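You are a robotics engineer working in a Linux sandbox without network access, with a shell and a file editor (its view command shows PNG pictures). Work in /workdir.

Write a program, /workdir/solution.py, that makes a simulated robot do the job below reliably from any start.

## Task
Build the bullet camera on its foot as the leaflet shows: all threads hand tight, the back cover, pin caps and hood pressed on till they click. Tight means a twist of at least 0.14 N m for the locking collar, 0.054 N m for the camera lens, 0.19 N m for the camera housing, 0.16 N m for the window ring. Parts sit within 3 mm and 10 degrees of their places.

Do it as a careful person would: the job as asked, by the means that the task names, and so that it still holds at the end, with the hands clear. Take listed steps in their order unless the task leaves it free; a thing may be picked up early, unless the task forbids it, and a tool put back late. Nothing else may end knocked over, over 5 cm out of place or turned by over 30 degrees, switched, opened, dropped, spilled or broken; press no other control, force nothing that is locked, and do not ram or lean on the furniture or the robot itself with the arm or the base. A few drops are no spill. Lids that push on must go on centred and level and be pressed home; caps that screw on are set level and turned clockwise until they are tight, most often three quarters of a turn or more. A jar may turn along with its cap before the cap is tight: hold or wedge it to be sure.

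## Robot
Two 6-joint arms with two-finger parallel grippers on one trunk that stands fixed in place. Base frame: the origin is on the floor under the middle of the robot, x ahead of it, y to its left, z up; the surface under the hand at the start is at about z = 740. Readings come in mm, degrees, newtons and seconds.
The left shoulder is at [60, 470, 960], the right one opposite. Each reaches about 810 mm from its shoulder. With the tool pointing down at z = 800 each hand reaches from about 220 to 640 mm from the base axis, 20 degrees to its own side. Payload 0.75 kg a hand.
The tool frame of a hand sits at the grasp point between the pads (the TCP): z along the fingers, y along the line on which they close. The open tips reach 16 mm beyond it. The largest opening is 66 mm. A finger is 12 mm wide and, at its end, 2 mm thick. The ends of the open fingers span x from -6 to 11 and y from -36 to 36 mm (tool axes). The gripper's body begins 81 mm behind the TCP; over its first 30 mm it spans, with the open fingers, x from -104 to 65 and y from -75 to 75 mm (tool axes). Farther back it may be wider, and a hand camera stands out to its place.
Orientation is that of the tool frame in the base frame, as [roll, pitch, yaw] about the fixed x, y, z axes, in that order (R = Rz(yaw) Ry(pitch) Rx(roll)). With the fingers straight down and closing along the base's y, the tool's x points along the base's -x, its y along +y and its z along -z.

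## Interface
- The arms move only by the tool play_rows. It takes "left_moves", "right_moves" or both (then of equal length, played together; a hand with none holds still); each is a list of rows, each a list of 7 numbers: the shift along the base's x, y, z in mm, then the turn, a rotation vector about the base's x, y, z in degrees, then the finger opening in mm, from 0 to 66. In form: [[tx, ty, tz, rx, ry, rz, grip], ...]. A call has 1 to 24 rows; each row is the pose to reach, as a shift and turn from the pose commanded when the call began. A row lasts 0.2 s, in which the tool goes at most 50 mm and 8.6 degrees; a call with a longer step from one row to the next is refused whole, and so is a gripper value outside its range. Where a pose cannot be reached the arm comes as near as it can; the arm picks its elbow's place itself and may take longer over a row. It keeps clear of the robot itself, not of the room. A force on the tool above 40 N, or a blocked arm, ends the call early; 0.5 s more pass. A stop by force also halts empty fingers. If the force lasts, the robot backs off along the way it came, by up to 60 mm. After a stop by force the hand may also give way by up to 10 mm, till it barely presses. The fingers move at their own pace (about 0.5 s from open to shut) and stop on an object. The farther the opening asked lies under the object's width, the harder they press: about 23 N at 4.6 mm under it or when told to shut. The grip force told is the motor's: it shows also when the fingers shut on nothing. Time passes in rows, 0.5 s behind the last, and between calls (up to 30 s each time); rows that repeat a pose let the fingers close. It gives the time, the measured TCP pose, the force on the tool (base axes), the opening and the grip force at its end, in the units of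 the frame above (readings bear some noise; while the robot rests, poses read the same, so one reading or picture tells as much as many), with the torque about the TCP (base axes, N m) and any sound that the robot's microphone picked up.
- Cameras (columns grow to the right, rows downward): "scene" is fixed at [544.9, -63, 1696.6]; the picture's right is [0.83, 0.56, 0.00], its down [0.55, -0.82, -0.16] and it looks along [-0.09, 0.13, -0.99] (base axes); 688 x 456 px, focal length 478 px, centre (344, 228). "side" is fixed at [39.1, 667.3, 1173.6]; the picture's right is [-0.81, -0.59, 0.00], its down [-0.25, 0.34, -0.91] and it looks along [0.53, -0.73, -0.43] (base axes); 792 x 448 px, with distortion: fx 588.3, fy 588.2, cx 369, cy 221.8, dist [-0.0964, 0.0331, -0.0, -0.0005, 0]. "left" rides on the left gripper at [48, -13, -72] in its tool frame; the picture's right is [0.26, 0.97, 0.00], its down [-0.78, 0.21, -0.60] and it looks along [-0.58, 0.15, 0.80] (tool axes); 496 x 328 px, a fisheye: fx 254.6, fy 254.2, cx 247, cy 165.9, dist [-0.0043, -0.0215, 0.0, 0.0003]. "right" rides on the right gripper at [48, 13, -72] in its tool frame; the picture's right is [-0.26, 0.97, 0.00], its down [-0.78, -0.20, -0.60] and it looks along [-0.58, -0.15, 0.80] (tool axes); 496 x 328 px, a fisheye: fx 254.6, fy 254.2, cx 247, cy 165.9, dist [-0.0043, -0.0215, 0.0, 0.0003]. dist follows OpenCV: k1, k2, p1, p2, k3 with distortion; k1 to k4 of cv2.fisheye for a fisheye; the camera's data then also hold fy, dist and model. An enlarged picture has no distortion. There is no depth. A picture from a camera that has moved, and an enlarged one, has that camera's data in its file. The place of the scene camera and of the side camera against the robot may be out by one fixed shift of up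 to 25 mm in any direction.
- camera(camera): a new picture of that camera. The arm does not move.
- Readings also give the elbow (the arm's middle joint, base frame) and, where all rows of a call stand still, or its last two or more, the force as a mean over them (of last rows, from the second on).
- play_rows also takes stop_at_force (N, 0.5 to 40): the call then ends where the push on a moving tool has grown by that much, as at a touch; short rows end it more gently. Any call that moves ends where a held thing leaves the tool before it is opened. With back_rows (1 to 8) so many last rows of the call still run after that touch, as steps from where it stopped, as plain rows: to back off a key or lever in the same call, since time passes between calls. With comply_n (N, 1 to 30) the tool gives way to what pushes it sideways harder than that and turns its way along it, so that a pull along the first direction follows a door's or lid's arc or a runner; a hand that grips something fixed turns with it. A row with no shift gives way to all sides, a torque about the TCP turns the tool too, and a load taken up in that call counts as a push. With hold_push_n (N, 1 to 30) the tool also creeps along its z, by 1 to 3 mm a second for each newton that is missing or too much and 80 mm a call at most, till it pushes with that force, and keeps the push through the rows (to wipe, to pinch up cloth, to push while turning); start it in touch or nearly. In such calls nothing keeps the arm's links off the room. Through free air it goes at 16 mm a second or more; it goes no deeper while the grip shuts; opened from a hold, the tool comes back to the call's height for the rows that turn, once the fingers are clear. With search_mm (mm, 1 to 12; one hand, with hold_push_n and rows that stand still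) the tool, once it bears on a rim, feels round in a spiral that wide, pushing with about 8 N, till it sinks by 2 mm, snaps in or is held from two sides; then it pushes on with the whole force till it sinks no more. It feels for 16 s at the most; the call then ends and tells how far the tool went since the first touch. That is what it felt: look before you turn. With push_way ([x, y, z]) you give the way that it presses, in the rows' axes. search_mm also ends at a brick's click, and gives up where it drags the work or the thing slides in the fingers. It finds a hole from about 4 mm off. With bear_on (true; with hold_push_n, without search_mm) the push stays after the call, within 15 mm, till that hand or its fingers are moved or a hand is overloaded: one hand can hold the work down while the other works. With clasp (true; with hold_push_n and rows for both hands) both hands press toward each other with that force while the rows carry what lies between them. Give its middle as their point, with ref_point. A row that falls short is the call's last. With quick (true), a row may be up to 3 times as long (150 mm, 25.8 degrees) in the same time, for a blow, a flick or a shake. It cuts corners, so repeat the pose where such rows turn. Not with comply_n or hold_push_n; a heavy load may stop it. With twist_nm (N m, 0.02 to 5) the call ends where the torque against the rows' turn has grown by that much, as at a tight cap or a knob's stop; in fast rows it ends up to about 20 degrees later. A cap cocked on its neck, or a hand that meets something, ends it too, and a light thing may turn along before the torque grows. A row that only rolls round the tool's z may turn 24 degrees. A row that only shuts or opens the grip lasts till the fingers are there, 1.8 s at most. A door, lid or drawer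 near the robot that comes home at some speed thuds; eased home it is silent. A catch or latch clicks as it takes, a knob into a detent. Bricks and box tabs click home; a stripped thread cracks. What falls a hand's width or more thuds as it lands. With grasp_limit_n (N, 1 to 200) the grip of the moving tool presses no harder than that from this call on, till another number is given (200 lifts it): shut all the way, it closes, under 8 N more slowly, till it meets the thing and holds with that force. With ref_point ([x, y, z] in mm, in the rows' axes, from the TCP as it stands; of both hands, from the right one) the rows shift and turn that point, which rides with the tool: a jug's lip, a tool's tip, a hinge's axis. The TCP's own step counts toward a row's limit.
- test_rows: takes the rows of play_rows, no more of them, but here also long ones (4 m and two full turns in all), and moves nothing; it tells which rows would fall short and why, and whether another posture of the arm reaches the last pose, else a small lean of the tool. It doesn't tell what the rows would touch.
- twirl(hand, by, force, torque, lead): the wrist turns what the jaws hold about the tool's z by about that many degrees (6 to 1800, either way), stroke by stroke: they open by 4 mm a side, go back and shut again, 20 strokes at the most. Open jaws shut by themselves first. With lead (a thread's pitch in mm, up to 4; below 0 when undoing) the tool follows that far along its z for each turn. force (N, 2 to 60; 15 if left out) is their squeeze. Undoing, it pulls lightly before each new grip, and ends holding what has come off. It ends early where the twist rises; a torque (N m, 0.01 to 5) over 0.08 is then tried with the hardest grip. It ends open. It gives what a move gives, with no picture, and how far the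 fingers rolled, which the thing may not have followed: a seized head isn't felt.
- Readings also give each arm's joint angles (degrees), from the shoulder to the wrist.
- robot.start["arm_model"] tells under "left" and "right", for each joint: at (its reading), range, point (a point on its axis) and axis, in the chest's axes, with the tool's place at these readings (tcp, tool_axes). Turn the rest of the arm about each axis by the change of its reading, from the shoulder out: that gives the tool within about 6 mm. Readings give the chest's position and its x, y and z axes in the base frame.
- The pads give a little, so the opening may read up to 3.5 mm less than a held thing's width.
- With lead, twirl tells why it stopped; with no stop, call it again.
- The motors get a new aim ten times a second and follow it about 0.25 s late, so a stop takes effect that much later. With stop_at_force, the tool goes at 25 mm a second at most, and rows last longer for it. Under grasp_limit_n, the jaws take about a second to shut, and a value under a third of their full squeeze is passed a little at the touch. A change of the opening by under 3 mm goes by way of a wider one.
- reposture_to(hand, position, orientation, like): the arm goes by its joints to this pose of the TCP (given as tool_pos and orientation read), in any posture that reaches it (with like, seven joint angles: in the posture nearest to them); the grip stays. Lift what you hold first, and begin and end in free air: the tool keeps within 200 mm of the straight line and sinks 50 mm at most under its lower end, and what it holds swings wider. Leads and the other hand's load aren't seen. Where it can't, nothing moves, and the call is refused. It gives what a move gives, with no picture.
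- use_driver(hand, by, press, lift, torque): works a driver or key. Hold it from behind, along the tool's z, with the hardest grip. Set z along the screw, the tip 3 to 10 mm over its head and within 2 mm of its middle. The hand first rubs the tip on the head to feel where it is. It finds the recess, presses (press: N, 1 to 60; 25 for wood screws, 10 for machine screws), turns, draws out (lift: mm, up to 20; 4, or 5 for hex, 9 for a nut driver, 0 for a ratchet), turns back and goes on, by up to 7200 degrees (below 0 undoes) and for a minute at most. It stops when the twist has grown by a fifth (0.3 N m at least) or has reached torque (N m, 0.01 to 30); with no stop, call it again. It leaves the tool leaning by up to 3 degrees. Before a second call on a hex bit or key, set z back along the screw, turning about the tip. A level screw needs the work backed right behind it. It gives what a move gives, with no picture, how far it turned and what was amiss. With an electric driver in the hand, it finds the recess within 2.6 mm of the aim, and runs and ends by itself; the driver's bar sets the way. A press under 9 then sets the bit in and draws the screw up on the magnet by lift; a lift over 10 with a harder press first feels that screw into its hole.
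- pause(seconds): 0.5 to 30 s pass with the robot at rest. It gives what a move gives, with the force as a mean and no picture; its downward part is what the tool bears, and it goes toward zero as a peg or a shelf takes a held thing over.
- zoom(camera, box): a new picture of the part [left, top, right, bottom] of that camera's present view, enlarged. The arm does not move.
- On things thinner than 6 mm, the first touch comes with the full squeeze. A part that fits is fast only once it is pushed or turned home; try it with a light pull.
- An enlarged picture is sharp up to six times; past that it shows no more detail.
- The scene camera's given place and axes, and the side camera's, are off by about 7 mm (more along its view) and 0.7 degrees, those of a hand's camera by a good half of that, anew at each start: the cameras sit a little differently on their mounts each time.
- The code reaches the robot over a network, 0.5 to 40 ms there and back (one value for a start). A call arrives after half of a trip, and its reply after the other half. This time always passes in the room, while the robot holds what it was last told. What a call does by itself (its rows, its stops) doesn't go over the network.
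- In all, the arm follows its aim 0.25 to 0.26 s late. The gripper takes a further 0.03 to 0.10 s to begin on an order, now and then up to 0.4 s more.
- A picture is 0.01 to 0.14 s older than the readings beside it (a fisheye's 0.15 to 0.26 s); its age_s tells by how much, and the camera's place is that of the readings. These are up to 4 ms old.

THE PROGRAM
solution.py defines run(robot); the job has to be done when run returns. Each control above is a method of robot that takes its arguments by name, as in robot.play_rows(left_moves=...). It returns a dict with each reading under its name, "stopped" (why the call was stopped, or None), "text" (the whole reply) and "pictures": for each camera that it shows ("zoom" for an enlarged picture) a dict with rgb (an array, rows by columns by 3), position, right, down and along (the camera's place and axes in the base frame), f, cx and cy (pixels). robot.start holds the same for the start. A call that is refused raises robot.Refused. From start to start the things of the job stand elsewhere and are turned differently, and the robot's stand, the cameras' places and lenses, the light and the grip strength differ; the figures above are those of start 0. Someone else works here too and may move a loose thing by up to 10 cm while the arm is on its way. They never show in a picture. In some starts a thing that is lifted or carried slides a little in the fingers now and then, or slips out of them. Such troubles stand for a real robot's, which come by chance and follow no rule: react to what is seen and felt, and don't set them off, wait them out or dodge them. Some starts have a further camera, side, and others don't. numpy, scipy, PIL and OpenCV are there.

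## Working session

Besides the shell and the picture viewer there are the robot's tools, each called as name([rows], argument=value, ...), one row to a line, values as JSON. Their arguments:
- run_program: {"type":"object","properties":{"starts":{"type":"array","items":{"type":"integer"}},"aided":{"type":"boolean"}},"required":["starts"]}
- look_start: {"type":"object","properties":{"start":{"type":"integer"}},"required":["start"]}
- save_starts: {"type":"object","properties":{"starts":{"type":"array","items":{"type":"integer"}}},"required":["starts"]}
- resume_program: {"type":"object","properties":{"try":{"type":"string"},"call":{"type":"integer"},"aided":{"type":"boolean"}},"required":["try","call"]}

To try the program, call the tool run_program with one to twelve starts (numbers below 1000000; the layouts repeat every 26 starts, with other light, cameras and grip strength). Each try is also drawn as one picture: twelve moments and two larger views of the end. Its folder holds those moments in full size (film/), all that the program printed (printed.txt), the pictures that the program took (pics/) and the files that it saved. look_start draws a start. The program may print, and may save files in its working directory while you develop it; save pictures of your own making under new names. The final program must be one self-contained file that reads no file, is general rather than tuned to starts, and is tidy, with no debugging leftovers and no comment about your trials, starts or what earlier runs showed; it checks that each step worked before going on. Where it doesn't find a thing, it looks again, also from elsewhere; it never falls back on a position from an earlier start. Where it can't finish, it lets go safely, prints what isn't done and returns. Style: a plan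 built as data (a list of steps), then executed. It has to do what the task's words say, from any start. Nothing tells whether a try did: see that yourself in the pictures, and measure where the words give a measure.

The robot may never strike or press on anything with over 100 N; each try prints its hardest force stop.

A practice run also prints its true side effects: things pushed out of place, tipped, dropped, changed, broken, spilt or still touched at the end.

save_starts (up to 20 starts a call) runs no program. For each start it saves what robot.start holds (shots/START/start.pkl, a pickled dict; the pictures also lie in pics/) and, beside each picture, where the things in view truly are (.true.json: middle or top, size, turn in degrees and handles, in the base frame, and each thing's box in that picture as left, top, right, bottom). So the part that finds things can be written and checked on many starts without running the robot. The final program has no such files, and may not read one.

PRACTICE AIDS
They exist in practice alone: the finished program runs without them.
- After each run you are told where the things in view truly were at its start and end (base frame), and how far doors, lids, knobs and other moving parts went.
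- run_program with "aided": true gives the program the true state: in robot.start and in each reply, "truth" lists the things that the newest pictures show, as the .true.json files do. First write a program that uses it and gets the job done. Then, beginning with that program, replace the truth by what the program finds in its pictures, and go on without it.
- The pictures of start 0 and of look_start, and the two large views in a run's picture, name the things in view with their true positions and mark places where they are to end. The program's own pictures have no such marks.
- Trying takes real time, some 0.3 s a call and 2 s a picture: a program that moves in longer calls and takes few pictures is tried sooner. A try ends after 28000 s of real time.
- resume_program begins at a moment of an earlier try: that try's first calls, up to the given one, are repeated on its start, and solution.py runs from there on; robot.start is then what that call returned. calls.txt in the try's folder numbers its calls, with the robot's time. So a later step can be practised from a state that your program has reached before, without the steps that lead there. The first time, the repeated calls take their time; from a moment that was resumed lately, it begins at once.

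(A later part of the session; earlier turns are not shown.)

```bash
cd /workdir; ls; wc -l src/*.py dev/*.py; ls -d tries/* 2>/dev/null | tail -15
```

```text
__pycache__
dev
pics
runs
shots
solution.py
src
start0
    90 src/a_maths.py
   164 src/b_shapes.py
   108 src/c_parts.py
   207 src/d_vision.py
    60 src/e_kinematics.py
    94 src/f_calibration.py
    46 src/g_gripper.py
   258 src/h_arm.py
   111 src/i_bench.py
   118 src/j_planning.py
   237 src/j_seeing.py
    81 src/k1_bench.py
   111 src/k2_finding.py
   188 src/k3_handling.py
   453 src/l_fitting.py
    49 src/m_plan.py
    11 src/z_run.py
     8 dev/build.py
    51 dev/cal1.py
    23 dev/calchk.py
    13 dev/calls.py
    19 dev/chk.py
    34 dev/col1.py
    17 dev/det1.py
    21 dev/det2.py
    18 dev/det3.py
    22 dev/draw.py
     4 dev/ed.py
    83 dev/exp.py
    31 dev/fing1.py
    55 dev/fing2.py
    29 dev/fitplay.py
    39 dev/held1.py
   115 dev/kin.py
    29 dev/kin2.py
    46 dev/kin3.py
    32 dev/lead1.py
    20 dev/lead2.py
  2405 dev/lib.py
    44 dev/loc1.py
    12 dev/m1.py
    14 dev/mont.py
    58 dev/plan1.py
    40 dev/plant.py
    18 dev/plot.py
    27 dev/prof.py
    18 dev/prof2.py
    13 dev/rd.py
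    35 dev/replay.py
    47 dev/resid.py
    11 dev/rpsave.py
    19 dev/ser.py
    11 dev/show.py
     1 dev/sub.py
    26 dev/sv.py
    10 dev/tab.py
    13 dev/thr.py
    13 dev/vw.py
     8 dev/x_a.py
    11 dev/x_b.py
    34 dev/x_base.py
    16 dev/x_c.py
    16 dev/x_d.py
    13 dev/x_f.py
    26 dev/x_play.py
    48 dev/x_s.py
    12 dev/yawt.py
  6114 total
```

```bash
cd /workdir; cat dev/lg.sh; dev/lg.sh 038_start4 12 13 | cut -c1-260 | head -120
```

```text
#!/bin/bash
# lg.sh DIR FROM TO [filter-out regex] : compact log between steps
awk -v a="$2" -v b="$3" '/^=====/{on=($2>=a&&$2<b)} on' /workdir/runs/$1/log.txt | grep -Ev "${4:-^(sight|lower|settled|stroke |stack|checked)}" | grep -v '^ *[~^]*$' | sed 's/  */ /g; s/\[ /[/g; s/ \]/]/g; s/\[-\?0\. -\?0\. -\?0\. -\?0\. -\?0\. -\?0\.\] //' | cut -c1-170
===== 12 cap t 1325.2 call 1027 cpu 140 real 2830 rss 263
plan cap [-219. 190. -6.] tilt 92 cost 16.5 left lean 37 grasp 55 w 9.0 22.0 LAST t 1325.2
seen v141 cap 0.72/0 [1.3 -0.1 -0.7 -0.2 1.2 -0.7] at [-211.8 190.8 -6.4] tilt 90.6 TRUE -218 190 -12.0 y9 t90
unsettled [-9.38 2.45 58.7]
unsettled [0.88 -0.92 65.96]
plan cap [-218. 190. -6.] tilt 91 cost 20.8 left lean 36 grasp 55 w 9.0 22.0 LAST t 1369.9
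seen v142 cap 0.77/0 [-0.1 -0. -0.7 -0.2 1. 0.] at [-211.9 190.8 -7.1] tilt 89.6 TRUE -218 190 -12.0 y9 t90
unsettled [0.48 1.03 58.99]
unsettled [0.38 0.79 65.01]
plan cap [-218. 190. -7.] tilt 90 cost 20.8 left lean 40 grasp 50 w 9.0 22.0 LAST t 1405.1
seen v143 cap 0.74/0 [-0.1 -0. -0. 0. -0.2 0.] at [-212. 190.8 -7.1] tilt 89.8 TRUE -218 190 -12.0 y9 t90
unsettled [0.93 5.88 60.79]
unsettled [-0.59 -2.09 66.72]
plan cap [-218. 190. -7.] tilt 90 cost 20.8 left lean 40 grasp 50 w 9.0 22.0 LAST t 1439.8
seen v144 cap 0.75/0 [0.2 -0. -0.4 0.1 -0.5 0.1] at [-211.8 190.8 -7.5] tilt 90.3 TRUE -218 190 -12.0 y9 t90
unsettled [-4.09 -5.69 62.94]
unsettled [1.08 1.88 70.39]
plan cap [-218. 190. -8.] tilt 90 cost 20.9 left lean 35 grasp 55 w 9.0 22.0 LAST t 1477.9
seen v145 cap 0.74/0 [-0.2 -0.2 0.2 -0.1 0.4 -0.1] at [-212. 190.6 -7.4] tilt 89.8 TRUE -218 190 -12.0 y9 t90
unsettled [-2.19 5.4 61.74]
unsettled [-0.11 0.83 66.95]
plan cap [-218. 190. -7.] tilt 90 cost 19.8 left lean 40 grasp 50 w 9.0 16.0 LAST t 1512.2
seen v146 cap 0.73/0 [-0.1 0.1 0. 0. -0.2 -0.] at [-212.1 190.7 -7.3] tilt 90.0 TRUE -218 190 -12.0 y9 t90
unsettled [-1.07 4.45 62.98]
unsettled [0.12 -0.05 69.77]
plan cap [-218. 190. -7.] tilt 90 cost 19.8 left lean 40 grasp 50 w 9.0 16.0 LAST t 1548.6
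seen v147 cap 0.77/0 [0.1 0.2 0.1 -0. 0.1 0.1] at [-212. 190.9 -7.2] tilt 89.9 TRUE -218 190 -12.0 y9 t90
unsettled [-1.03 1.65 63.97]
unsettled [-1.15 0.14 71.48]
plan cap [-218. 190. -7.] tilt 90 cost 20.8 left lean 40 grasp 50 w 9.0 22.0 LAST t 1582.9
seen v148 cap 0.75/0 [0.1 -0.2 -0.1 0.1 -0.4 -0.1] at [-211.9 190.7 -7.3] tilt 90.3 TRUE -218 190 -12.0 y9 t90
unsettled [-2.45 5.13 66.08]
unsettled [-0.14 -1.03 72.56]
plan cap [-218. 190. -7.] tilt 90 cost 20.8 left lean 40 grasp 50 w 9.0 22.0 LAST t 1617.4
seen v149 cap 0.77/0 [-0.1 -0.1 -0.3 0.1 -0.3 -0.] at [-212. 190.6 -7.6] tilt 90.6 TRUE -218 190 -12.0 y9 t90
unsettled [-1.06 -1.25 67.8]
unsettled [1.22 -0.47 74.66]
TROUBLE the cap could not be brought into a fit grasp 
plan cap [-218. 190. -8.] tilt 91 cost 21.0 left lean 36 grasp 55 w 9.0 22.0 LAST t 1730.6
seen v150 cap 0.71/0 [-0.6 -0.1 0.6 -0. 0.2 0.6] at [-212.7 190.5 -7.] tilt 90.4 TRUE -218 190 -12.0 y9 t90
unsettled [26.52 30.14 51.77]
unsettled [25.83 30.34 58.51]
plan cap [-219. 189. -7.] tilt 90 cost 16.7 left lean 40 grasp 50 w 9.0 22.0 LAST t 1773.8
seen v151 cap 0.76/0 [-0. -0.2 0. 0.2 -1.3 -0.4] at [-212.7 190.3 -7.] tilt 91.7 TRUE -218 190 -12.0 y9 t90
unsettled [17.47 31.72 60.14]
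unsettled [16.2 31.03 66.97]
plan cap [-219. 189. -7.] tilt 92 cost 16.9 left lean 42 grasp 50 w 9.0 22.0 LAST t 1805.4
seen v152 cap 0.75/0 [0.2 -0. 0. 0. -0.2 -0.1] at [-212.5 190.3 -7.] tilt 91.8 TRUE -218 190 -12.0 y9 t90
unsettled [11.33 33.26 65.33]
unsettled [1.06 -0.85 72.2]
plan cap [-218. 189. -7.] tilt 92 cost 17.0 left lean 42 grasp 50 w 9.0 22.0 LAST t 1837.3
seen v153 cap 0.77/0 [0.2 0.5 0. -0.1 0.4 0.1] at [-212.2 190.7 -7.] tilt 91.5 TRUE -218 190 -12.0 y9 t90
unsettled [-0.57 -0.17 69.31]
unsettled [0.44 0. 76.11]
plan cap [-218. 190. -7.] tilt 91 cost 19.9 left lean 41 grasp 50 w 9.0 16.0 LAST t 1871.9
seen v154 cap 0.78/0 [-0.2 -0.1 -0.1 -0.1 0.7 -0.1] at [-212.4 190.6 -7.] tilt 90.8 TRUE -218 190 -12.0 y9 t90
unsettled [2.11 4.14 71.9]
unsettled [-1.03 0.94 78.65]
plan cap [-218. 190. -7.] tilt 91 cost 19.9 left lean 41 grasp 50 w 9.0 16.0 LAST t 1907.9
seen v155 cap 0.76/0 [0.1 0.1 0.1 -0.1 0.5 -0.] at [-212.3 190.7 -7.] tilt 90.3 TRUE -218 190 -12.0 y9 t90
unsettled [-1.35 4.25 71.42]
unsettled [0.88 -0.5 78.2]
plan cap [-218. 190. -7.] tilt 90 cost 19.8 left lean 40 grasp 50 w 9.0 16.0 LAST t 1943.1
seen v156 cap 0.77/0 [-0.1 0.1 0. 0. -0.1 -0.1] at [-212.4 190.8 -6.9] tilt 90.4 TRUE -218 190 -12.0 y9 t90
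unsettled [0.31 2.88 72.95]
unsettled [1.4 -2.56 79.06]
plan cap [-218. 190. -7.] tilt 90 cost 19.9 left lean 40 grasp 50 w 9.0 16.0 LAST t 1981.1
seen v157 cap 0.85/0 [-0.1 -0.1 0.1 -0. 0.1 0.1] at [-212.5 190.7 -6.8] tilt 90.3 TRUE -218 190 -12.0 y9 t90
unsettled [0.6 -1.86 73.31]
unsettled [-0.3 1.43 79.35]
plan cap [-218. 190. -7.] tilt 90 cost 16.8 left lean 40 grasp 50 w 9.0 22.0 LAST t 2018.3
seen v158 cap 0.76/0 [0.1 -0.2 0.1 0. -0. -0.] at [-212.4 190.5 -6.7] tilt 90.3 TRUE -218 190 -12.0 y9 t90
unsettled [-1.16 5.29 72.82]
unsettled [-0.41 1.11 79.05]
TROUBLE the cap could not be brought into a fit grasp 
plan cap [-218. 190. -7.] tilt 90 cost 19.8 left lean 40 grasp 50 w 9.0 16.0 LAST t 2135.6
seen v159 cap 0.71/0 [-0.5 0.1 0.5 0.2 -1.2 0.1] at [-212.9 190.6 -6.2] tilt 91.5 TRUE -218 190 -12.0 y9 t90
unsettled [27.66 36.83 59.67]
unsettled [30. 127.79 3.22]
plan cap [-219. 190. -6.] tilt 92 cost 16.8 left lean 37 grasp 55 w 9.0 22.0 LAST t 2180.2
seen v160 cap 0.00/0 at [-212.9 190.6 -6.2] tilt 91.5 TRUE -218 190 -12.0 y9 t90
seen v160 cap 0.00/0 at [-212.9 190.6 -6.2] tilt 91.5 TRUE -218 190 -12.0 y9 t90
TROUBLE the cap is not where it was 
STOPPED stopped in row 1 (left hand): the force on the tool passed its limit at 48 N (the readings are from after the stop); the commanded pose is now the measured one
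TROUBLE the left arm was stopped 
found cap q0.37 [-221. 196. -5.] t180 y101 TRUE -218 190 -12.0 y9 t90
inspected v161 cap 0.20/0 at [-215.1 193.5 -5.5] tilt 92.8 TRUE -218 190 -12.0 y9 t90
placed v163 cap 0.13/149 [0.4 0.8 -0.3 -1.6 0.1 -0.] at [4. 8.4 96.2] tilt 1.7 TRUE 0 -18 95.0 y-37 t0
TROUBLE no cap is in sight 
placed v165 cap 0.21/167 [0.1 -0.1 5.4 0.3 -0.7 0.] at [3.5 7.7 101.9] tilt 0.8 TRUE 2 -16 112.0 y-43 t1
TROUBLE no cap is in sight 
placed v167 cap 0.20/168 [-0.3 -0.3 5.6 1.6 -0.9 -0.] at [3.2 9.7 102.1] tilt 1.8 TRUE 2 -16 112.0 y-43 t1
TROUBLE no cap is in sight 
found cap q0.58 [-221. 197. -4.] t0 y-0 TRUE -218 190 -12.0 y9 t90
inspected v169 cap 0.49/0 at [-210.7 193. -5.6] tilt 88.8 TRUE -218 190 -12.0 y9 t90
plan cap [-217. 192. -6.] tilt 89 cost 19.5 left lean 35 grasp 55 w 9.0 22.0 LAST t 2590.8
seen v171 cap 0.84/0 [-0.7 -0.4 -0.1 0.2 -1.5 1.7] at [-211.3 192.6 -5.8] tilt 90.4 TRUE -218 190 -12.0 y9 t90
unsettled [-10.72 1.11 28.77]
unsettled [2.01 -1.41 1.91]
plan cap [-217. 192. -6.] tilt 90 cost 20.6 left lean 40 grasp 50 w 9.0 22.0 LAST t 2642.6
seen v172 cap 0.89/0 [-1.4 0.9 0.2 -0.1 0.3 -0.2] at [-212.7 193.5 -5.6] tilt 90.1 TRUE -218 190 -12.0 y9 t90
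unsettled [2.52 1.2 31.02]
unsettled [0.83 -0.03 40.37]
plan cap [-219. 193. -6.] tilt 90 cost 16.5 left lean 40 grasp 50 w 9.0 22.0 LAST t 2679.0
seen v173 cap 0.84/0 [-0.2 0.7 -0.3 0.1 -0.5 0.2] at [-212.9 194.3 -5.9] tilt 90.5 TRUE -218 190 -12.0 y9 t90
unsettled [-3.48 7.14 47.8]
unsettled [0.85 0.12 50.55]
plan cap [-219. 193. -6.] tilt 91 cost 16.7 left lean 36 grasp 55 w 9.0 22.0 LAST t 2715.7
seen v174 cap 0.80/0 [-0.2 0.7 0.2 -0. 0.1 0.1] at [-213.2 194.9 -5.7] tilt 90.5 TRUE -218 190 -12.0 y9 t90
unsettled [1.71 2.83 51.56]
unsettled [-0.4 0.86 58.01]
plan cap [-219. 194. -6.] tilt 90 cost 16.6 left lean 35 grasp 55 w 9.0 22.0 LAST t 2753.3
seen v175 cap 0.80/0 [-0.3 0. -0.2 -0. 0.1 0.2] at [-213.5 195. -5.9] tilt 90.4 TRUE -218 190 -12.0 y9 t90
unsettled [-0.44 2.65 54.59]
unsettled [-0.33 1.44 62.16]
plan cap [-219. 194. -6.] tilt 90 cost 16.6 left lean 35 grasp 55 w 9.0 22.0 LAST t 2788.7
seen v176 cap 0.77/0 [0.1 -0.2 -0.2 -0. 0.2 -0.] at [-213.4 194.8 -6.1] tilt 90.2 TRUE -218 190 -12.0 y9 t90
unsettled [-1.59 3.04 56.48]
unsettled [0.52 -1.08 63.91]
plan cap [-219. 194. -6.] tilt 90 cost 16.7 left lean 35 grasp 55 w 9.0 22.0 LAST t 2823.6
```

```bash
cd /workdir; cat src/h_arm.py src/k3_handling.py
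```

```text
# ---------------------------------------------------------------- one arm

PLAY = np.array([0.31, 0.88, 0.45, 0.14, 0.11, 0.29])   # how far friction lets each joint trail its aim
DROOP = np.array([0, 0.165, 0.19, 0.5, 0.5, 0])         # degrees of sag for each N m
GIVE = np.array([0.165, 0.165, 0.19, 0.5, 0.5, 1.0])
GRIND = np.array([7, 24, 9, 2, 2, 1.3])
SPREAD, DOUBT, EFFORT, LIMIT, SLACK, TWIST, UPRIGHT = 0.45, 0.1 * PLAY, 0.03, 0.07, 0.06, 0.05, 1.3
CHANCE = np.vstack([np.zeros(6), np.random.default_rng(0).normal(size=(400, 6))])


class Trouble(Exception):
    """A step did not work out."""


class Lost(Trouble):
    """A part is not where it was thought to be."""


class Arm:
    """Moves one arm in the kit's frame, allowing for the sag and the play of its joints."""

    def __init__(self, robot, hand, sounds):
        self.robot, self.hand, self.side = robot, hand, 1 if hand == "left" else -1
        self.shoulder = pose((60, 470 * self.side, 960))
        self.sounds = sounds
        self.note(robot.start)
        self.lens = robot.start["pictures"][hand]
        self.mount0 = inv(self.read) @ inv(self.shoulder) @ camera_pose(self.lens)
        self.model = Calibration(self.side, self.shoulder, self.mount0)
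        self.command = forward(self.q - self.sag(self.q), self.side)[0]
        self.steady = self.command          # the same, but left alone when the joints' leads are guessed anew
        self.park = inverse(inv(self.shoulder) @ tool_pose((330, 440 * self.side, 1020), 0, 0), self.side)
        self.opening = WIDEST
        self.held, self.hold = None, None   # the part in the fingers, and its pose in the tool's frame
        self.span = 0.0                     # how wide it is between them

    def ask(self, control, **arguments):
        try:
            return getattr(self.robot, control)(**arguments)
        except self.robot.Refused as refusal:
            raise Trouble(f"the robot refused: {refusal}") from None

    def note(self, reply):
        self.reply = reply
        self.sounds += re.findall("snap|pop", reply.get("heard") or "")
        R = Rotation.from_euler("xyz", self.reading("orientation"), degrees=True).as_matrix()
        self.read = inv(self.shoulder) @ pose(self.reading("tool_pos"), R)
        self.q = inverse(self.read, self.side)
        self.joints = self.reading("joint angles")[[0, 1, 3, 4, 5, 6]]
        self.width = float(self.reading("grip_width"))

    def reading(self, name):
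        return np.array(self.reply[f"{self.hand}_{name}"], float)

    def sag(self, q):
        return DROOP * loads(q, self.side)

    @property
    def T(self):
        return self.model.tool(self.q)

    @property
    def lead(self):
        """How far each joint's aim is ahead of the joint, its sag aside."""
        return inverse(self.command, self.side) - self.joints + self.sag(self.joints)

    def assume(self, lead):
        """Take these for the joints' leads, and the command that goes with them for the present one."""
        self.command = forward(self.joints - self.sag(self.joints) + lead, self.side)[0]

    def play(self, commands, **options):
        """Play commanded poses (from the shoulder) as rows."""
        poses = []
        for A, B in zip([self.command, *commands], commands):
            step = gap(A, B)
            count = int(max(norm(step[:3]) / 48, norm(step[3:]) / 8.3)) + 1
            poses += [nudged(A, step * (i + 1) / count) for i in range(count)]
        for first in range(0, len(poses), 24):
            rows = [[*map(float, gap(self.command, T)), float(self.opening)] for T in poses[first:first + 24]]
            self.note(self.ask("play_rows", **{f"{self.hand}_moves": rows}, **options))
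            self.steady = nudged(self.steady, np.array(rows[-1][:6]))
            self.command = poses[first:first + 24][-1]
            if self.reply["stopped"]:
                self.assume(np.zeros(6))
                self.steady = self.command
            if self.held and (self.width < self.span - 5 or "left the tool" in (self.reply["stopped"] or "")):
                part, self.held = self.held, None
                raise Lost(f"the {part.kind} left the fingers")
            if self.reply["stopped"] and not re.search("torque|twist", self.reply["stopped"]):
                raise Trouble(f"the {self.hand} arm was stopped")

    def shift(self, *steps, **options):
        """Rows that only shift, each given from the present command in the kit's axes."""
        self.play([pose(self.model.base[:3, :3].T @ step) @ self.command for step in steps], **options)

    def grip(self, opening, **options):
        self.opening = opening
        self.play([self.command], **options)

    def close(self, squeeze):
        """Shut the fingers; an arm that is still being pulled upwards would rise as they touch."""
        self.opening = 0
        self.play([self.command if self.lead[1] > 0 else self.bearing(self.q, 0.6)], grasp_limit_n=squeeze)

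    def take(self, part, span):
        """Note that the fingers have shut on a part, and so have centred it and squared it to themselves."""
        sides = span == KINDS[part.kind].width
        middle = lift(KINDS[part.kind].height if sides else length(part.kind) / 2)
        T = inv(self.T) @ part.T @ middle
        square = swing(T[:3, 2], T[:3, 2] * ((1, 0, 1) if sides else (0, 1, 0)))
        self.held, self.span, self.hold = part, span, pose(T[:3, 3] * (1, 0, 1), square @ T[:3, :3]) @ inv(middle)

    def aims(self, path, lead, start):
        """Commands that take the joints along a path, each pulled through its play; and the last leads."""
        aims = []
        for before, q in zip([start, *path], path):
            lead = np.clip(lead + 6 * (q - before), -PLAY, PLAY)
            aims.append(q - self.sag(q) + lead)
        return list(forward(np.array(aims), self.side)[0]), lead

    def follow(self, path, pace=1.0):
        """Go through free air along a path of joint readings, gathering speed and losing it gently."""
        path = np.array([self.q, *path])
        dense = np.vstack([np.linspace(a, b, 12, endpoint=False) for a, b in zip(path, path[1:])] + [path[-1:]])
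        poses = forward(dense, self.side)[0]
        steps = np.array([gap(A, B) for A, B in zip(poses, poses[1:])])
        lengths = np.maximum(norm(steps[:, :3], axis=1) / 34, norm(steps[:, 3:], axis=1) / 6.5)
        way = np.r_[0, np.cumsum(lengths + 1e-9)]
        count = int(np.ceil(way[-1] / pace)) + 2
        speed = np.minimum(np.minimum(np.arange(1, count + 1), np.arange(count, 0, -1)), 3)
        marks = np.cumsum(speed) / speed.sum() * way[-1]
        rows = np.stack([np.interp(marks, way, joint) for joint in dense.T], 1)
        commands, lead = self.aims(list(rows), np.clip(self.lead, -PLAY, PLAY), self.q)
        commands[-2] = commands[-2] @ turn(z=2 * self.side * np.copysign(1, lead[5]))  # too small a last turn is ignored
        self.play(commands)
        self.assume(np.where(np.abs(lead) < PLAY, np.clip(self.lead, -PLAY, PLAY), lead))

    def glide(self, goal, pace=1.0):
        """Go through free air on a straight line."""
        start = self.T
        step = gap(start, goal)
        count = int(norm(step[:3]) / 8) + 1
        self.follow([self.model.joints(nudged(start, step * (i + 1) / count)) for i in range(count)], pace)

    def miss(self, goal, point=GRIP):
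        return goal - apply(self.T, point)

    def nudge(self, goal, point=GRIP, band=(-0.5, 0.5), free=True, touching=False):
        """One small shift, chosen so that with the joints' play a point of the tool comes nearest the goal.

        Any height within the band round the goal will do. In free air the joints' answer corrects their
        leads; in touch, what they have beyond their play is taken to bear on the work.
        """
        T, axes, places = forward(self.q, self.side)
        moves = np.radians(np.cross(axes, apply(T, point) - places)) @ self.model.base[:3, :3].T
        per_mm = np.linalg.inv(np.c_[moves, axes])[:3]
        lead = np.clip(self.lead, -PLAY, PLAY) if touching else self.lead
        leads = lead + SPREAD * (CHANCE[:32, :3] @ per_mm) + CHANCE[32:64] * DOUBT
        miss = self.miss(goal, point) - UP * ((self.lead - lead) @ moves)[2]
        wanted = miss + UP * np.clip(-miss[2], *band)
        ways = np.array(list(itertools.product((-1, 0, 1), repeat=3)))
        seeds = (ways * (PLAY[:3] + np.abs(wanted @ per_mm)[:3]) - lead[:3]) @ np.linalg.inv(per_mm[:, :3])
        for spread in (2, 1.2, 0.6, 0.25):
            shifts = (seeds[:, None] + spread * CHANCE[:400 // len(seeds), :3] * (1, 1, 2)).reshape(-1, 3)
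            pulled = leads + (shifts @ per_mm)[:, None]
            moved = pulled - np.clip(pulled, -PLAY, PLAY)
            off = moved @ moves - miss
            off[..., 2] = UPRIGHT * (off[..., 2] - np.clip(off[..., 2], *band))
            costs = (np.square(off).sum(2) + EFFORT * np.square(moved).sum(2)).mean(1)
            costs += TWIST * np.square((moved @ axes).mean(1)).sum(1)
            costs += SLACK * np.square(np.minimum(pulled[..., 1].mean(1) - PLAY[1] + 0.2, 0))
            seeds = shifts[np.argsort(costs)[:max(1, len(seeds) // 4)]]
        before = self.joints
        self.shift(seeds[0], seeds[0])
        if free:
            self.recall_leads(self.joints - before)
        return self.miss(goal, point)

    def recall_leads(self, moved):
        """In free air, a joint that has just moved trails its aim by its play, and none trails it by more."""
        likely = np.where(np.abs(moved) > 0.15, np.sign(moved) * PLAY, np.clip(self.lead, -PLAY, PLAY))
        self.assume(likely + np.clip(0.65 * (self.lead - likely), -LIMIT, LIMIT))

    def settle(self, goal, point=GRIP, across=0.4, band=(-1, 1), tries=14):
        """Nudge till the point is that near the goal sideways, and within the band in height."""
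        for i in range(tries + 1):
            miss = self.miss(goal, point)
            if norm(miss[:2]) < across * (1 + 0.06 * i) and band[0] - 0.03 * i < -miss[2] < band[1] + 0.03 * i:
                dbg("settled", i, -miss)
                return True
            if i < tries:
                self.nudge(goal, point, np.add(band, (0.5, -0.5)))
        dbg("unsettled", -miss)
        return False

    def lower(self, goal, point=GRIP, sweep=0.0, tries=3):
        """Come down to the goal, feeling sweep to all sides where it sticks; returns the height that is left."""
        left, stalls = -self.miss(goal, point)[2], 0
        across = np.degrees(np.arctan2(*self.T[1::-1, 1]))
        top = lowest = left
        for i in range(int(left / 1.2) + 2 * tries + 2):
            if left < 0.7 or stalls > tries:
                break
            aside = sweep * rot(UP * (across + 160 * stalls))[:, 0] * (stalls > 0)
            depth = 1.3 + 1.5 * stalls / tries if stalls else min(left, 2.5)
            before, joints = left, self.joints
            self.nudge(goal + aside + UP * (left - depth), point, (-1, 0), free=False, touching=stalls > 0)
            left = -self.miss(goal, point)[2]
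            starting = i < 4 and left > top - 0.8
            if starting or left > lowest + 0.7 or before - left > depth + 0.5:
                self.recall_leads(self.joints - joints)
            dbg("lower", stalls, -self.miss(goal, point), self.reading("force"))
            stalls = 0 if starting or lowest - left > 0.35 + 0.2 * (stalls > 0) else stalls + 1
            lowest = min(lowest, left)
        return left

    def bearing(self, q, force, point=GRIP):
        """The command under which the arm stays at q and pushes down with that force."""
        T, axes, places = forward(q, self.side)
        torque = (axes * np.cross(apply(T, point) - places, -0.001 * force * UP)).sum(1)
        return forward(q - self.sag(q) + GIVE * torque + PLAY * np.tanh(torque / (0.02 * GRIND)), self.side)[0]

    def view(self, around=None, size=40.0):
        """A picture of the hand's camera, enlarged round a point of the kit's frame if one is given."""
        if around is None:
            picture = self.ask("camera", camera=self.hand)["pictures"][self.hand]
        else:
            lens = self.lens
            point = apply(inv(self.T @ self.model.mount), around)
            limits = np.array(lens["rgb"].shape[1::-1])
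            half = float(np.clip(lens["f"] * size / norm(point), 28, limits.min() / 2))
            middle = np.clip(project(lens, point), half, limits - half)
            box = [float(v) for v in (*(middle - half), *(middle + half))]
            picture = self.ask("zoom", camera=self.hand, box=box)["pictures"]["zoom"]
        self.read = inv(self.shoulder) @ camera_pose(picture) @ inv(self.mount0)
        self.q = inverse(self.read, self.side)
        view = View(picture, self.T @ self.model.mount, [(gripper_shape(round(self.width + bool(self.held)), 0.6), self.T)])
        view.q, view.width = self.q, self.width
        return view

    def skeleton(self, q):
        """Points along the forearm and in the gripper, at each of these joint readings."""
        T, _, places = forward(q, self.side)
        forearm = np.linspace(places[..., 2, :], places[..., 3, :], 6, axis=-2)
        return apply(self.model.base, np.concatenate([forearm, apply_all(T, GRIPPER_CORE)], -2))

    def sight_fingers(self):
        """Learn from the fingers' edges how the camera sits on the gripper."""
        view = self.view(apply(self.T, (0, 0, -2)), 50)
        view.screens, shape, found = [], finger_edges(self.width), []
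        for shift in itertools.product((-6, 0, 6), (-6, 0, 6), (-12, -6, 0, 6, 12)):
            view.T = self.mount0 @ pose(shift)
            found.append(locate(view, shape, np.diag(Calibration.SPREAD[18:]) ** 2, 14, (12, 9, 6, 4, 3, 2.5, 2, 2)))
        best = max(found, key=lambda f: f.share)
        dbg("fingers", self.hand, best.share, gap(self.mount0, best.T))
        if best.share > 0.8:
            self.model.mounts_seen.append((best.T, best.weight / 2))
            self.model.learn()
# ---------------------------------------------------------------- handling parts

@dataclass
class Leg:
    """One carry of a part: its grasp at the start, and the pose in which it is to end."""
    cost: float
    part: Part
    arm: Arm
    tool: np.ndarray
    width: float
    opening: float
    goal: np.ndarray
    last: bool
    rough: bool = False                     # whether the fingers may take the part askew


class Handler(Finder):
    """Takes parts up and sets them down."""

    def free_spots(self, part, terrain):
        """Places on the mat, within reach of both arms, with the most room round them."""
        between = np.mean([arm.model.base[:2, 3] for arm in self.arms], 0)
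        xs, ys = np.meshgrid(np.arange(MAT[0][0] + 40, -50, 8), between[1] + np.arange(-180, 181, 8))
        spots = np.c_[xs.ravel(), ys.ravel(), 0 * xs.ravel()]
        room = cv2.distanceTransform((terrain.heights < 1).astype(np.uint8), cv2.DIST_L2, 5)[terrain.cells(spots)]
        room -= KINDS[part.kind].width / 2
        scores = np.minimum(room, 45) - 0.12 * np.abs(spots[:, 1] - between[1]) - 0.03 * spots[:, 0]
        chosen = []
        for i in np.argsort(-scores):
            if len(chosen) < 2 and room[i] > 10 and all(norm(spots[i] - spot) > 50 for spot in chosen):
                chosen.append(spots[i])
        return chosen

    def rests(self, part, terrain):
        """The poses in which a part can be laid down to be taken anew, the upright ones first."""
        if part.kind in STANDS:
            return [pose(STANDS[part.kind])]
        turns = [np.eye(3)] + [rot(rot(UP * yaw)[:, 0] * KINDS[part.kind].lying[0]) for yaw in range(0, 360, 45)]
        spots = np.array(self.free_spots(part, terrain))
        return [pose(origin, R) for R in turns for origin in rested(part.kind, R, spots)] if len(spots) else []

    def holds(self, part, T, terrain):
        kind = KINDS[part.kind]
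        climb = min(5.5, kind.width / 3) if abs(T[2, 2]) < 0.5 else 5.5
        return holds(self.arms, part.kind, T, terrain, length(part.kind) - kind.height + 25, (13, 7), climb)

    def rough_legs(self, part, terrain):
        """Carries of a small lying part to the open mat, in any grip from above: even one across its corners."""
        kind, legs = KINDS[part.kind], []
        frames = [pose(part.middle)] + [pose(spot + UP * kind.width / 2) for spot in self.free_spots(part, terrain)]
        start, *ends = [holds(self.arms, part.kind, T @ lift(-kind.height), terrain, 25, (kind.width + 6, kind.width + 2), 2.5) for T in frames]
        for T, end in zip(frames[1:], ends):
            cost, (arm, *cell), last = cheapest_leg(start.costs, end.costs, 0)
            goal = T @ turn(z=YAWS[last] - YAWS[cell[1]]) @ inv(frames[0]) @ part.T
            legs.append(Leg(cost + 20, part, self.arms[arm], start.poses[tuple(cell)], kind.width, start.openings[tuple(cell)], goal, False, True))
        return legs

    def plan(self, part, target, finish, relay=False):
        """The next carry on the way to the target pose, where finish is the table of costs; with relay, one to a rest."""
        symmetry, terrain = KINDS[part.kind].symmetry, self.terrain(part)
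        start, stops = self.holds(part, part.T, terrain), [(finish, 0.0)]

        def leg(goal, end, further):
            cost, (arm, *cell), last = cheapest_leg(start.costs, end, symmetry)
            tool, width, opening = (table[tuple(cell)] for table in (start.poses, start.widths, start.openings))
            goal = goal @ turn(z=YAWS[last] - YAWS[cell[1]])
            return Leg(cost + further, part, self.arms[arm], tool, width, opening, goal, end is finish)

        best = leg(target, finish, np.inf if relay else 0.0)
        for T in self.rests(part, terrain):
            upright = T[2, 2] > 0.99
            detour = KINDS[part.kind].detour * (1 if upright else 1.5)
            if best.cost > start.costs.min() + finish.min() + detour:
                table = self.holds(part, T, terrain).costs
                for i in range(len(YAWS) // symmetry if symmetry and upright else 1):
                    turned = np.roll(table, -i, -1)
                    further = detour + min(cheapest_leg(turned, end, symmetry)[0] + rest for end, rest in stops[:1 if upright else None])
                    best = min(best, leg(T @ turn(z=YAWS[i]), turned, further), key=lambda leg: leg.cost)
                    if upright and i % 3 == 0:
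                        stops.append((turned, further))
        if KINDS[part.kind].width < 20 and abs(part.T[2, 2]) < 0.5 and start.costs.min() > 7:
            best = min([best, *self.rough_legs(part, terrain)], key=lambda leg: leg.cost)
        return best

    def close_look(self, arm, part):
        """Correct the pose of a part that lies before the fingers."""
        self.sight(arm)
        view = arm.view(part.middle, 20 + 0.6 * max(KINDS[part.kind].width, length(part.kind)))
        upright = abs(part.T[2, 2]) > 0.999
        for search in (4, 12):
            quality, T = polish(part.kind, [view], part.T, (3, 3, 0.7), 0.5 if upright else 2, self.screens(part), search)
            dbg("seen", part.kind, Fit(T, quality, 0, None, np.zeros((1, 3))), part.T, [view])
            if quality > 0.45:
                part.T = right_way_round(part.kind, [view], T)
                return
        raise Lost(f"the {part.kind} is not where it was")

    def pick(self, leg):
        """Take a part as the leg says; returns False if it has to be planned anew."""
        arm, part = leg.arm, leg.part
        grasp, before = inv(part.T) @ leg.tool, part.T
        up = unit(UP - leg.tool[:3, 1] * leg.tool[2, 1])
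        over = ((part.points - apply(leg.tool, GRIP)) @ up).max() + 6
        arm.opening = leg.opening
        self.travel(arm, within_reach(arm, pose(up * (over + 6)) @ leg.tool @ lift(-12)))
        self.close_look(arm, part)
        change = gap(before, part.T)
        if norm(change[:3]) > 6 or norm(change[3:]) > 10:
            return False
        tool = part.T @ grasp
        point, back = apply(tool, GRIP), leeway(part.kind, part.T, tool)
        if back.any():
            arm.glide(pose(back + up * (over + 3)) @ tool)
            arm.glide(pose(back + up * 4) @ tool)
            arm.settle(point + back + UP, across=0.6)
            for share in (0.7, 0.45, 0.2):
                arm.nudge(point + share * back + UP)
        elif leg.opening - leg.width < 11 or self.terrain(part).room(tool[None], int(leg.opening)) < 6:
            arm.glide(pose(up * (over + 3)) @ tool)
            arm.settle(point + up * over, across=0.6, band=(-1.5, 3))
            if up[2] < 0.995:
                arm.glide(pose(up * 4) @ tool)
            arm.lower(point + 3 * up)
        else:
            arm.glide(pose(up * 4) @ tool)
        if arm.settle(point, across=0.8, band=(-0.9, 0.9)):
            arm.close(KINDS[part.kind].squeeze)
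            dbg("closed", arm.width, -arm.miss(point))
        if not leg.width - 3 < arm.width < (leg.opening - 4 if leg.rough else leg.width + 1):
            self.withdraw(arm, part, leg.opening, over + 10)
            return False
        arm.take(part, leg.width)
        arm.glide(within_reach(arm, lift(20) @ arm.T))
        return True

    def measure_held(self, arm, views):
        """Find from pictures how the part sits in the fingers."""
        part = arm.held
        others = self.screens(part)
        found = held_pose(part.kind, views, part.T, arm.T @ pose(GRIP), others)
        dbg("held", part.kind, found, part.T, views)
        if found.share < 0.3:
            raise Trouble(f"the {part.kind} does not sit in the fingers as it should")
        if not KINDS[part.kind].symmetry:
            found.T[:3, :3] = swing(part.T[:3, 2], found.T[:3, 2]) @ part.T[:3, :3]
        part.T, arm.hold = found.T, inv(arm.T) @ found.T

    def withdraw(self, arm, part, opening, rise):
        """Open the fingers and take them away from the part."""
        arm.grip(opening)
        tool, back = arm.T, leeway(part.kind, part.T, arm.T)
        for share in (0.3, 0.6, 1) if back.any() else ():
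            arm.nudge(apply(tool, GRIP) + share * back)
        arm.glide(within_reach(arm, pose(back + rise * unit(UP - tool[:3, 1] * tool[2, 1])) @ tool))

    def let_go(self, arm, spare, rise):
        part, arm.held = arm.held, None
        part.T = arm.T @ arm.hold
        self.withdraw(arm, part, min(WIDEST, round(arm.span + spare)), rise)

    def set_down(self, arm, goal):
        part = arm.held
        self.travel(arm, lift(14) @ goal @ inv(arm.hold))
        self.sight(arm)
        middle = apply(arm.T @ arm.hold, UP * length(part.kind) / 2)
        with contextlib.suppress(Trouble):
            self.measure_held(arm, [arm.view(middle, 16 + 0.55 * max(KINDS[part.kind].width, length(part.kind)))])
        if within_limits(arm, goal @ inv(arm.hold), 4):
            arm.glide(lift(5) @ goal @ inv(arm.hold))
        point = arm.hold[:3, 3]
        if part.kind in STANDS:
            arm.settle(goal[:3, 3] + 4 * UP, point, across=0.8, band=(-2, 2))
        arm.lower(np.r_[apply(arm.T, point)[:2], goal[2, 3] - 0.5], point)
        self.let_go(arm, 16, length(part.kind) - KINDS[part.kind].height + 20)
        part.T = pose((*part.T[:2, 3], goal[2, 3]), swing(part.T[:3, 2], goal[:3, 2]) @ part.T[:3, :3])
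        if goal[2, 2] < 0.99 and not self.inspect(part):
            raise Lost(f"the {part.kind} has rolled away")

    def put_aside(self, arm):
        """Lay the held part down in the easiest way."""
        part, terrain = arm.held, self.terrain()
        goals = np.array([T @ turn(z=yaw) for T in self.rests(part, terrain) for yaw in YAWS])
        tools = goals @ inv(arm.hold)
        costs = strain(arm, tools) + 4 * (goals[:, 2, 2] < 0.99) + 3 * (1 + tools[:, 2, 2])
        costs += 20 * (terrain.room(lift(1) @ tools, int(min(WIDEST, arm.span + 16))) == 0)
        if not np.isfinite(costs).any():
            raise Trouble(f"the {part.kind} cannot be laid down")
        self.set_down(arm, goals[costs.argmin()])
```

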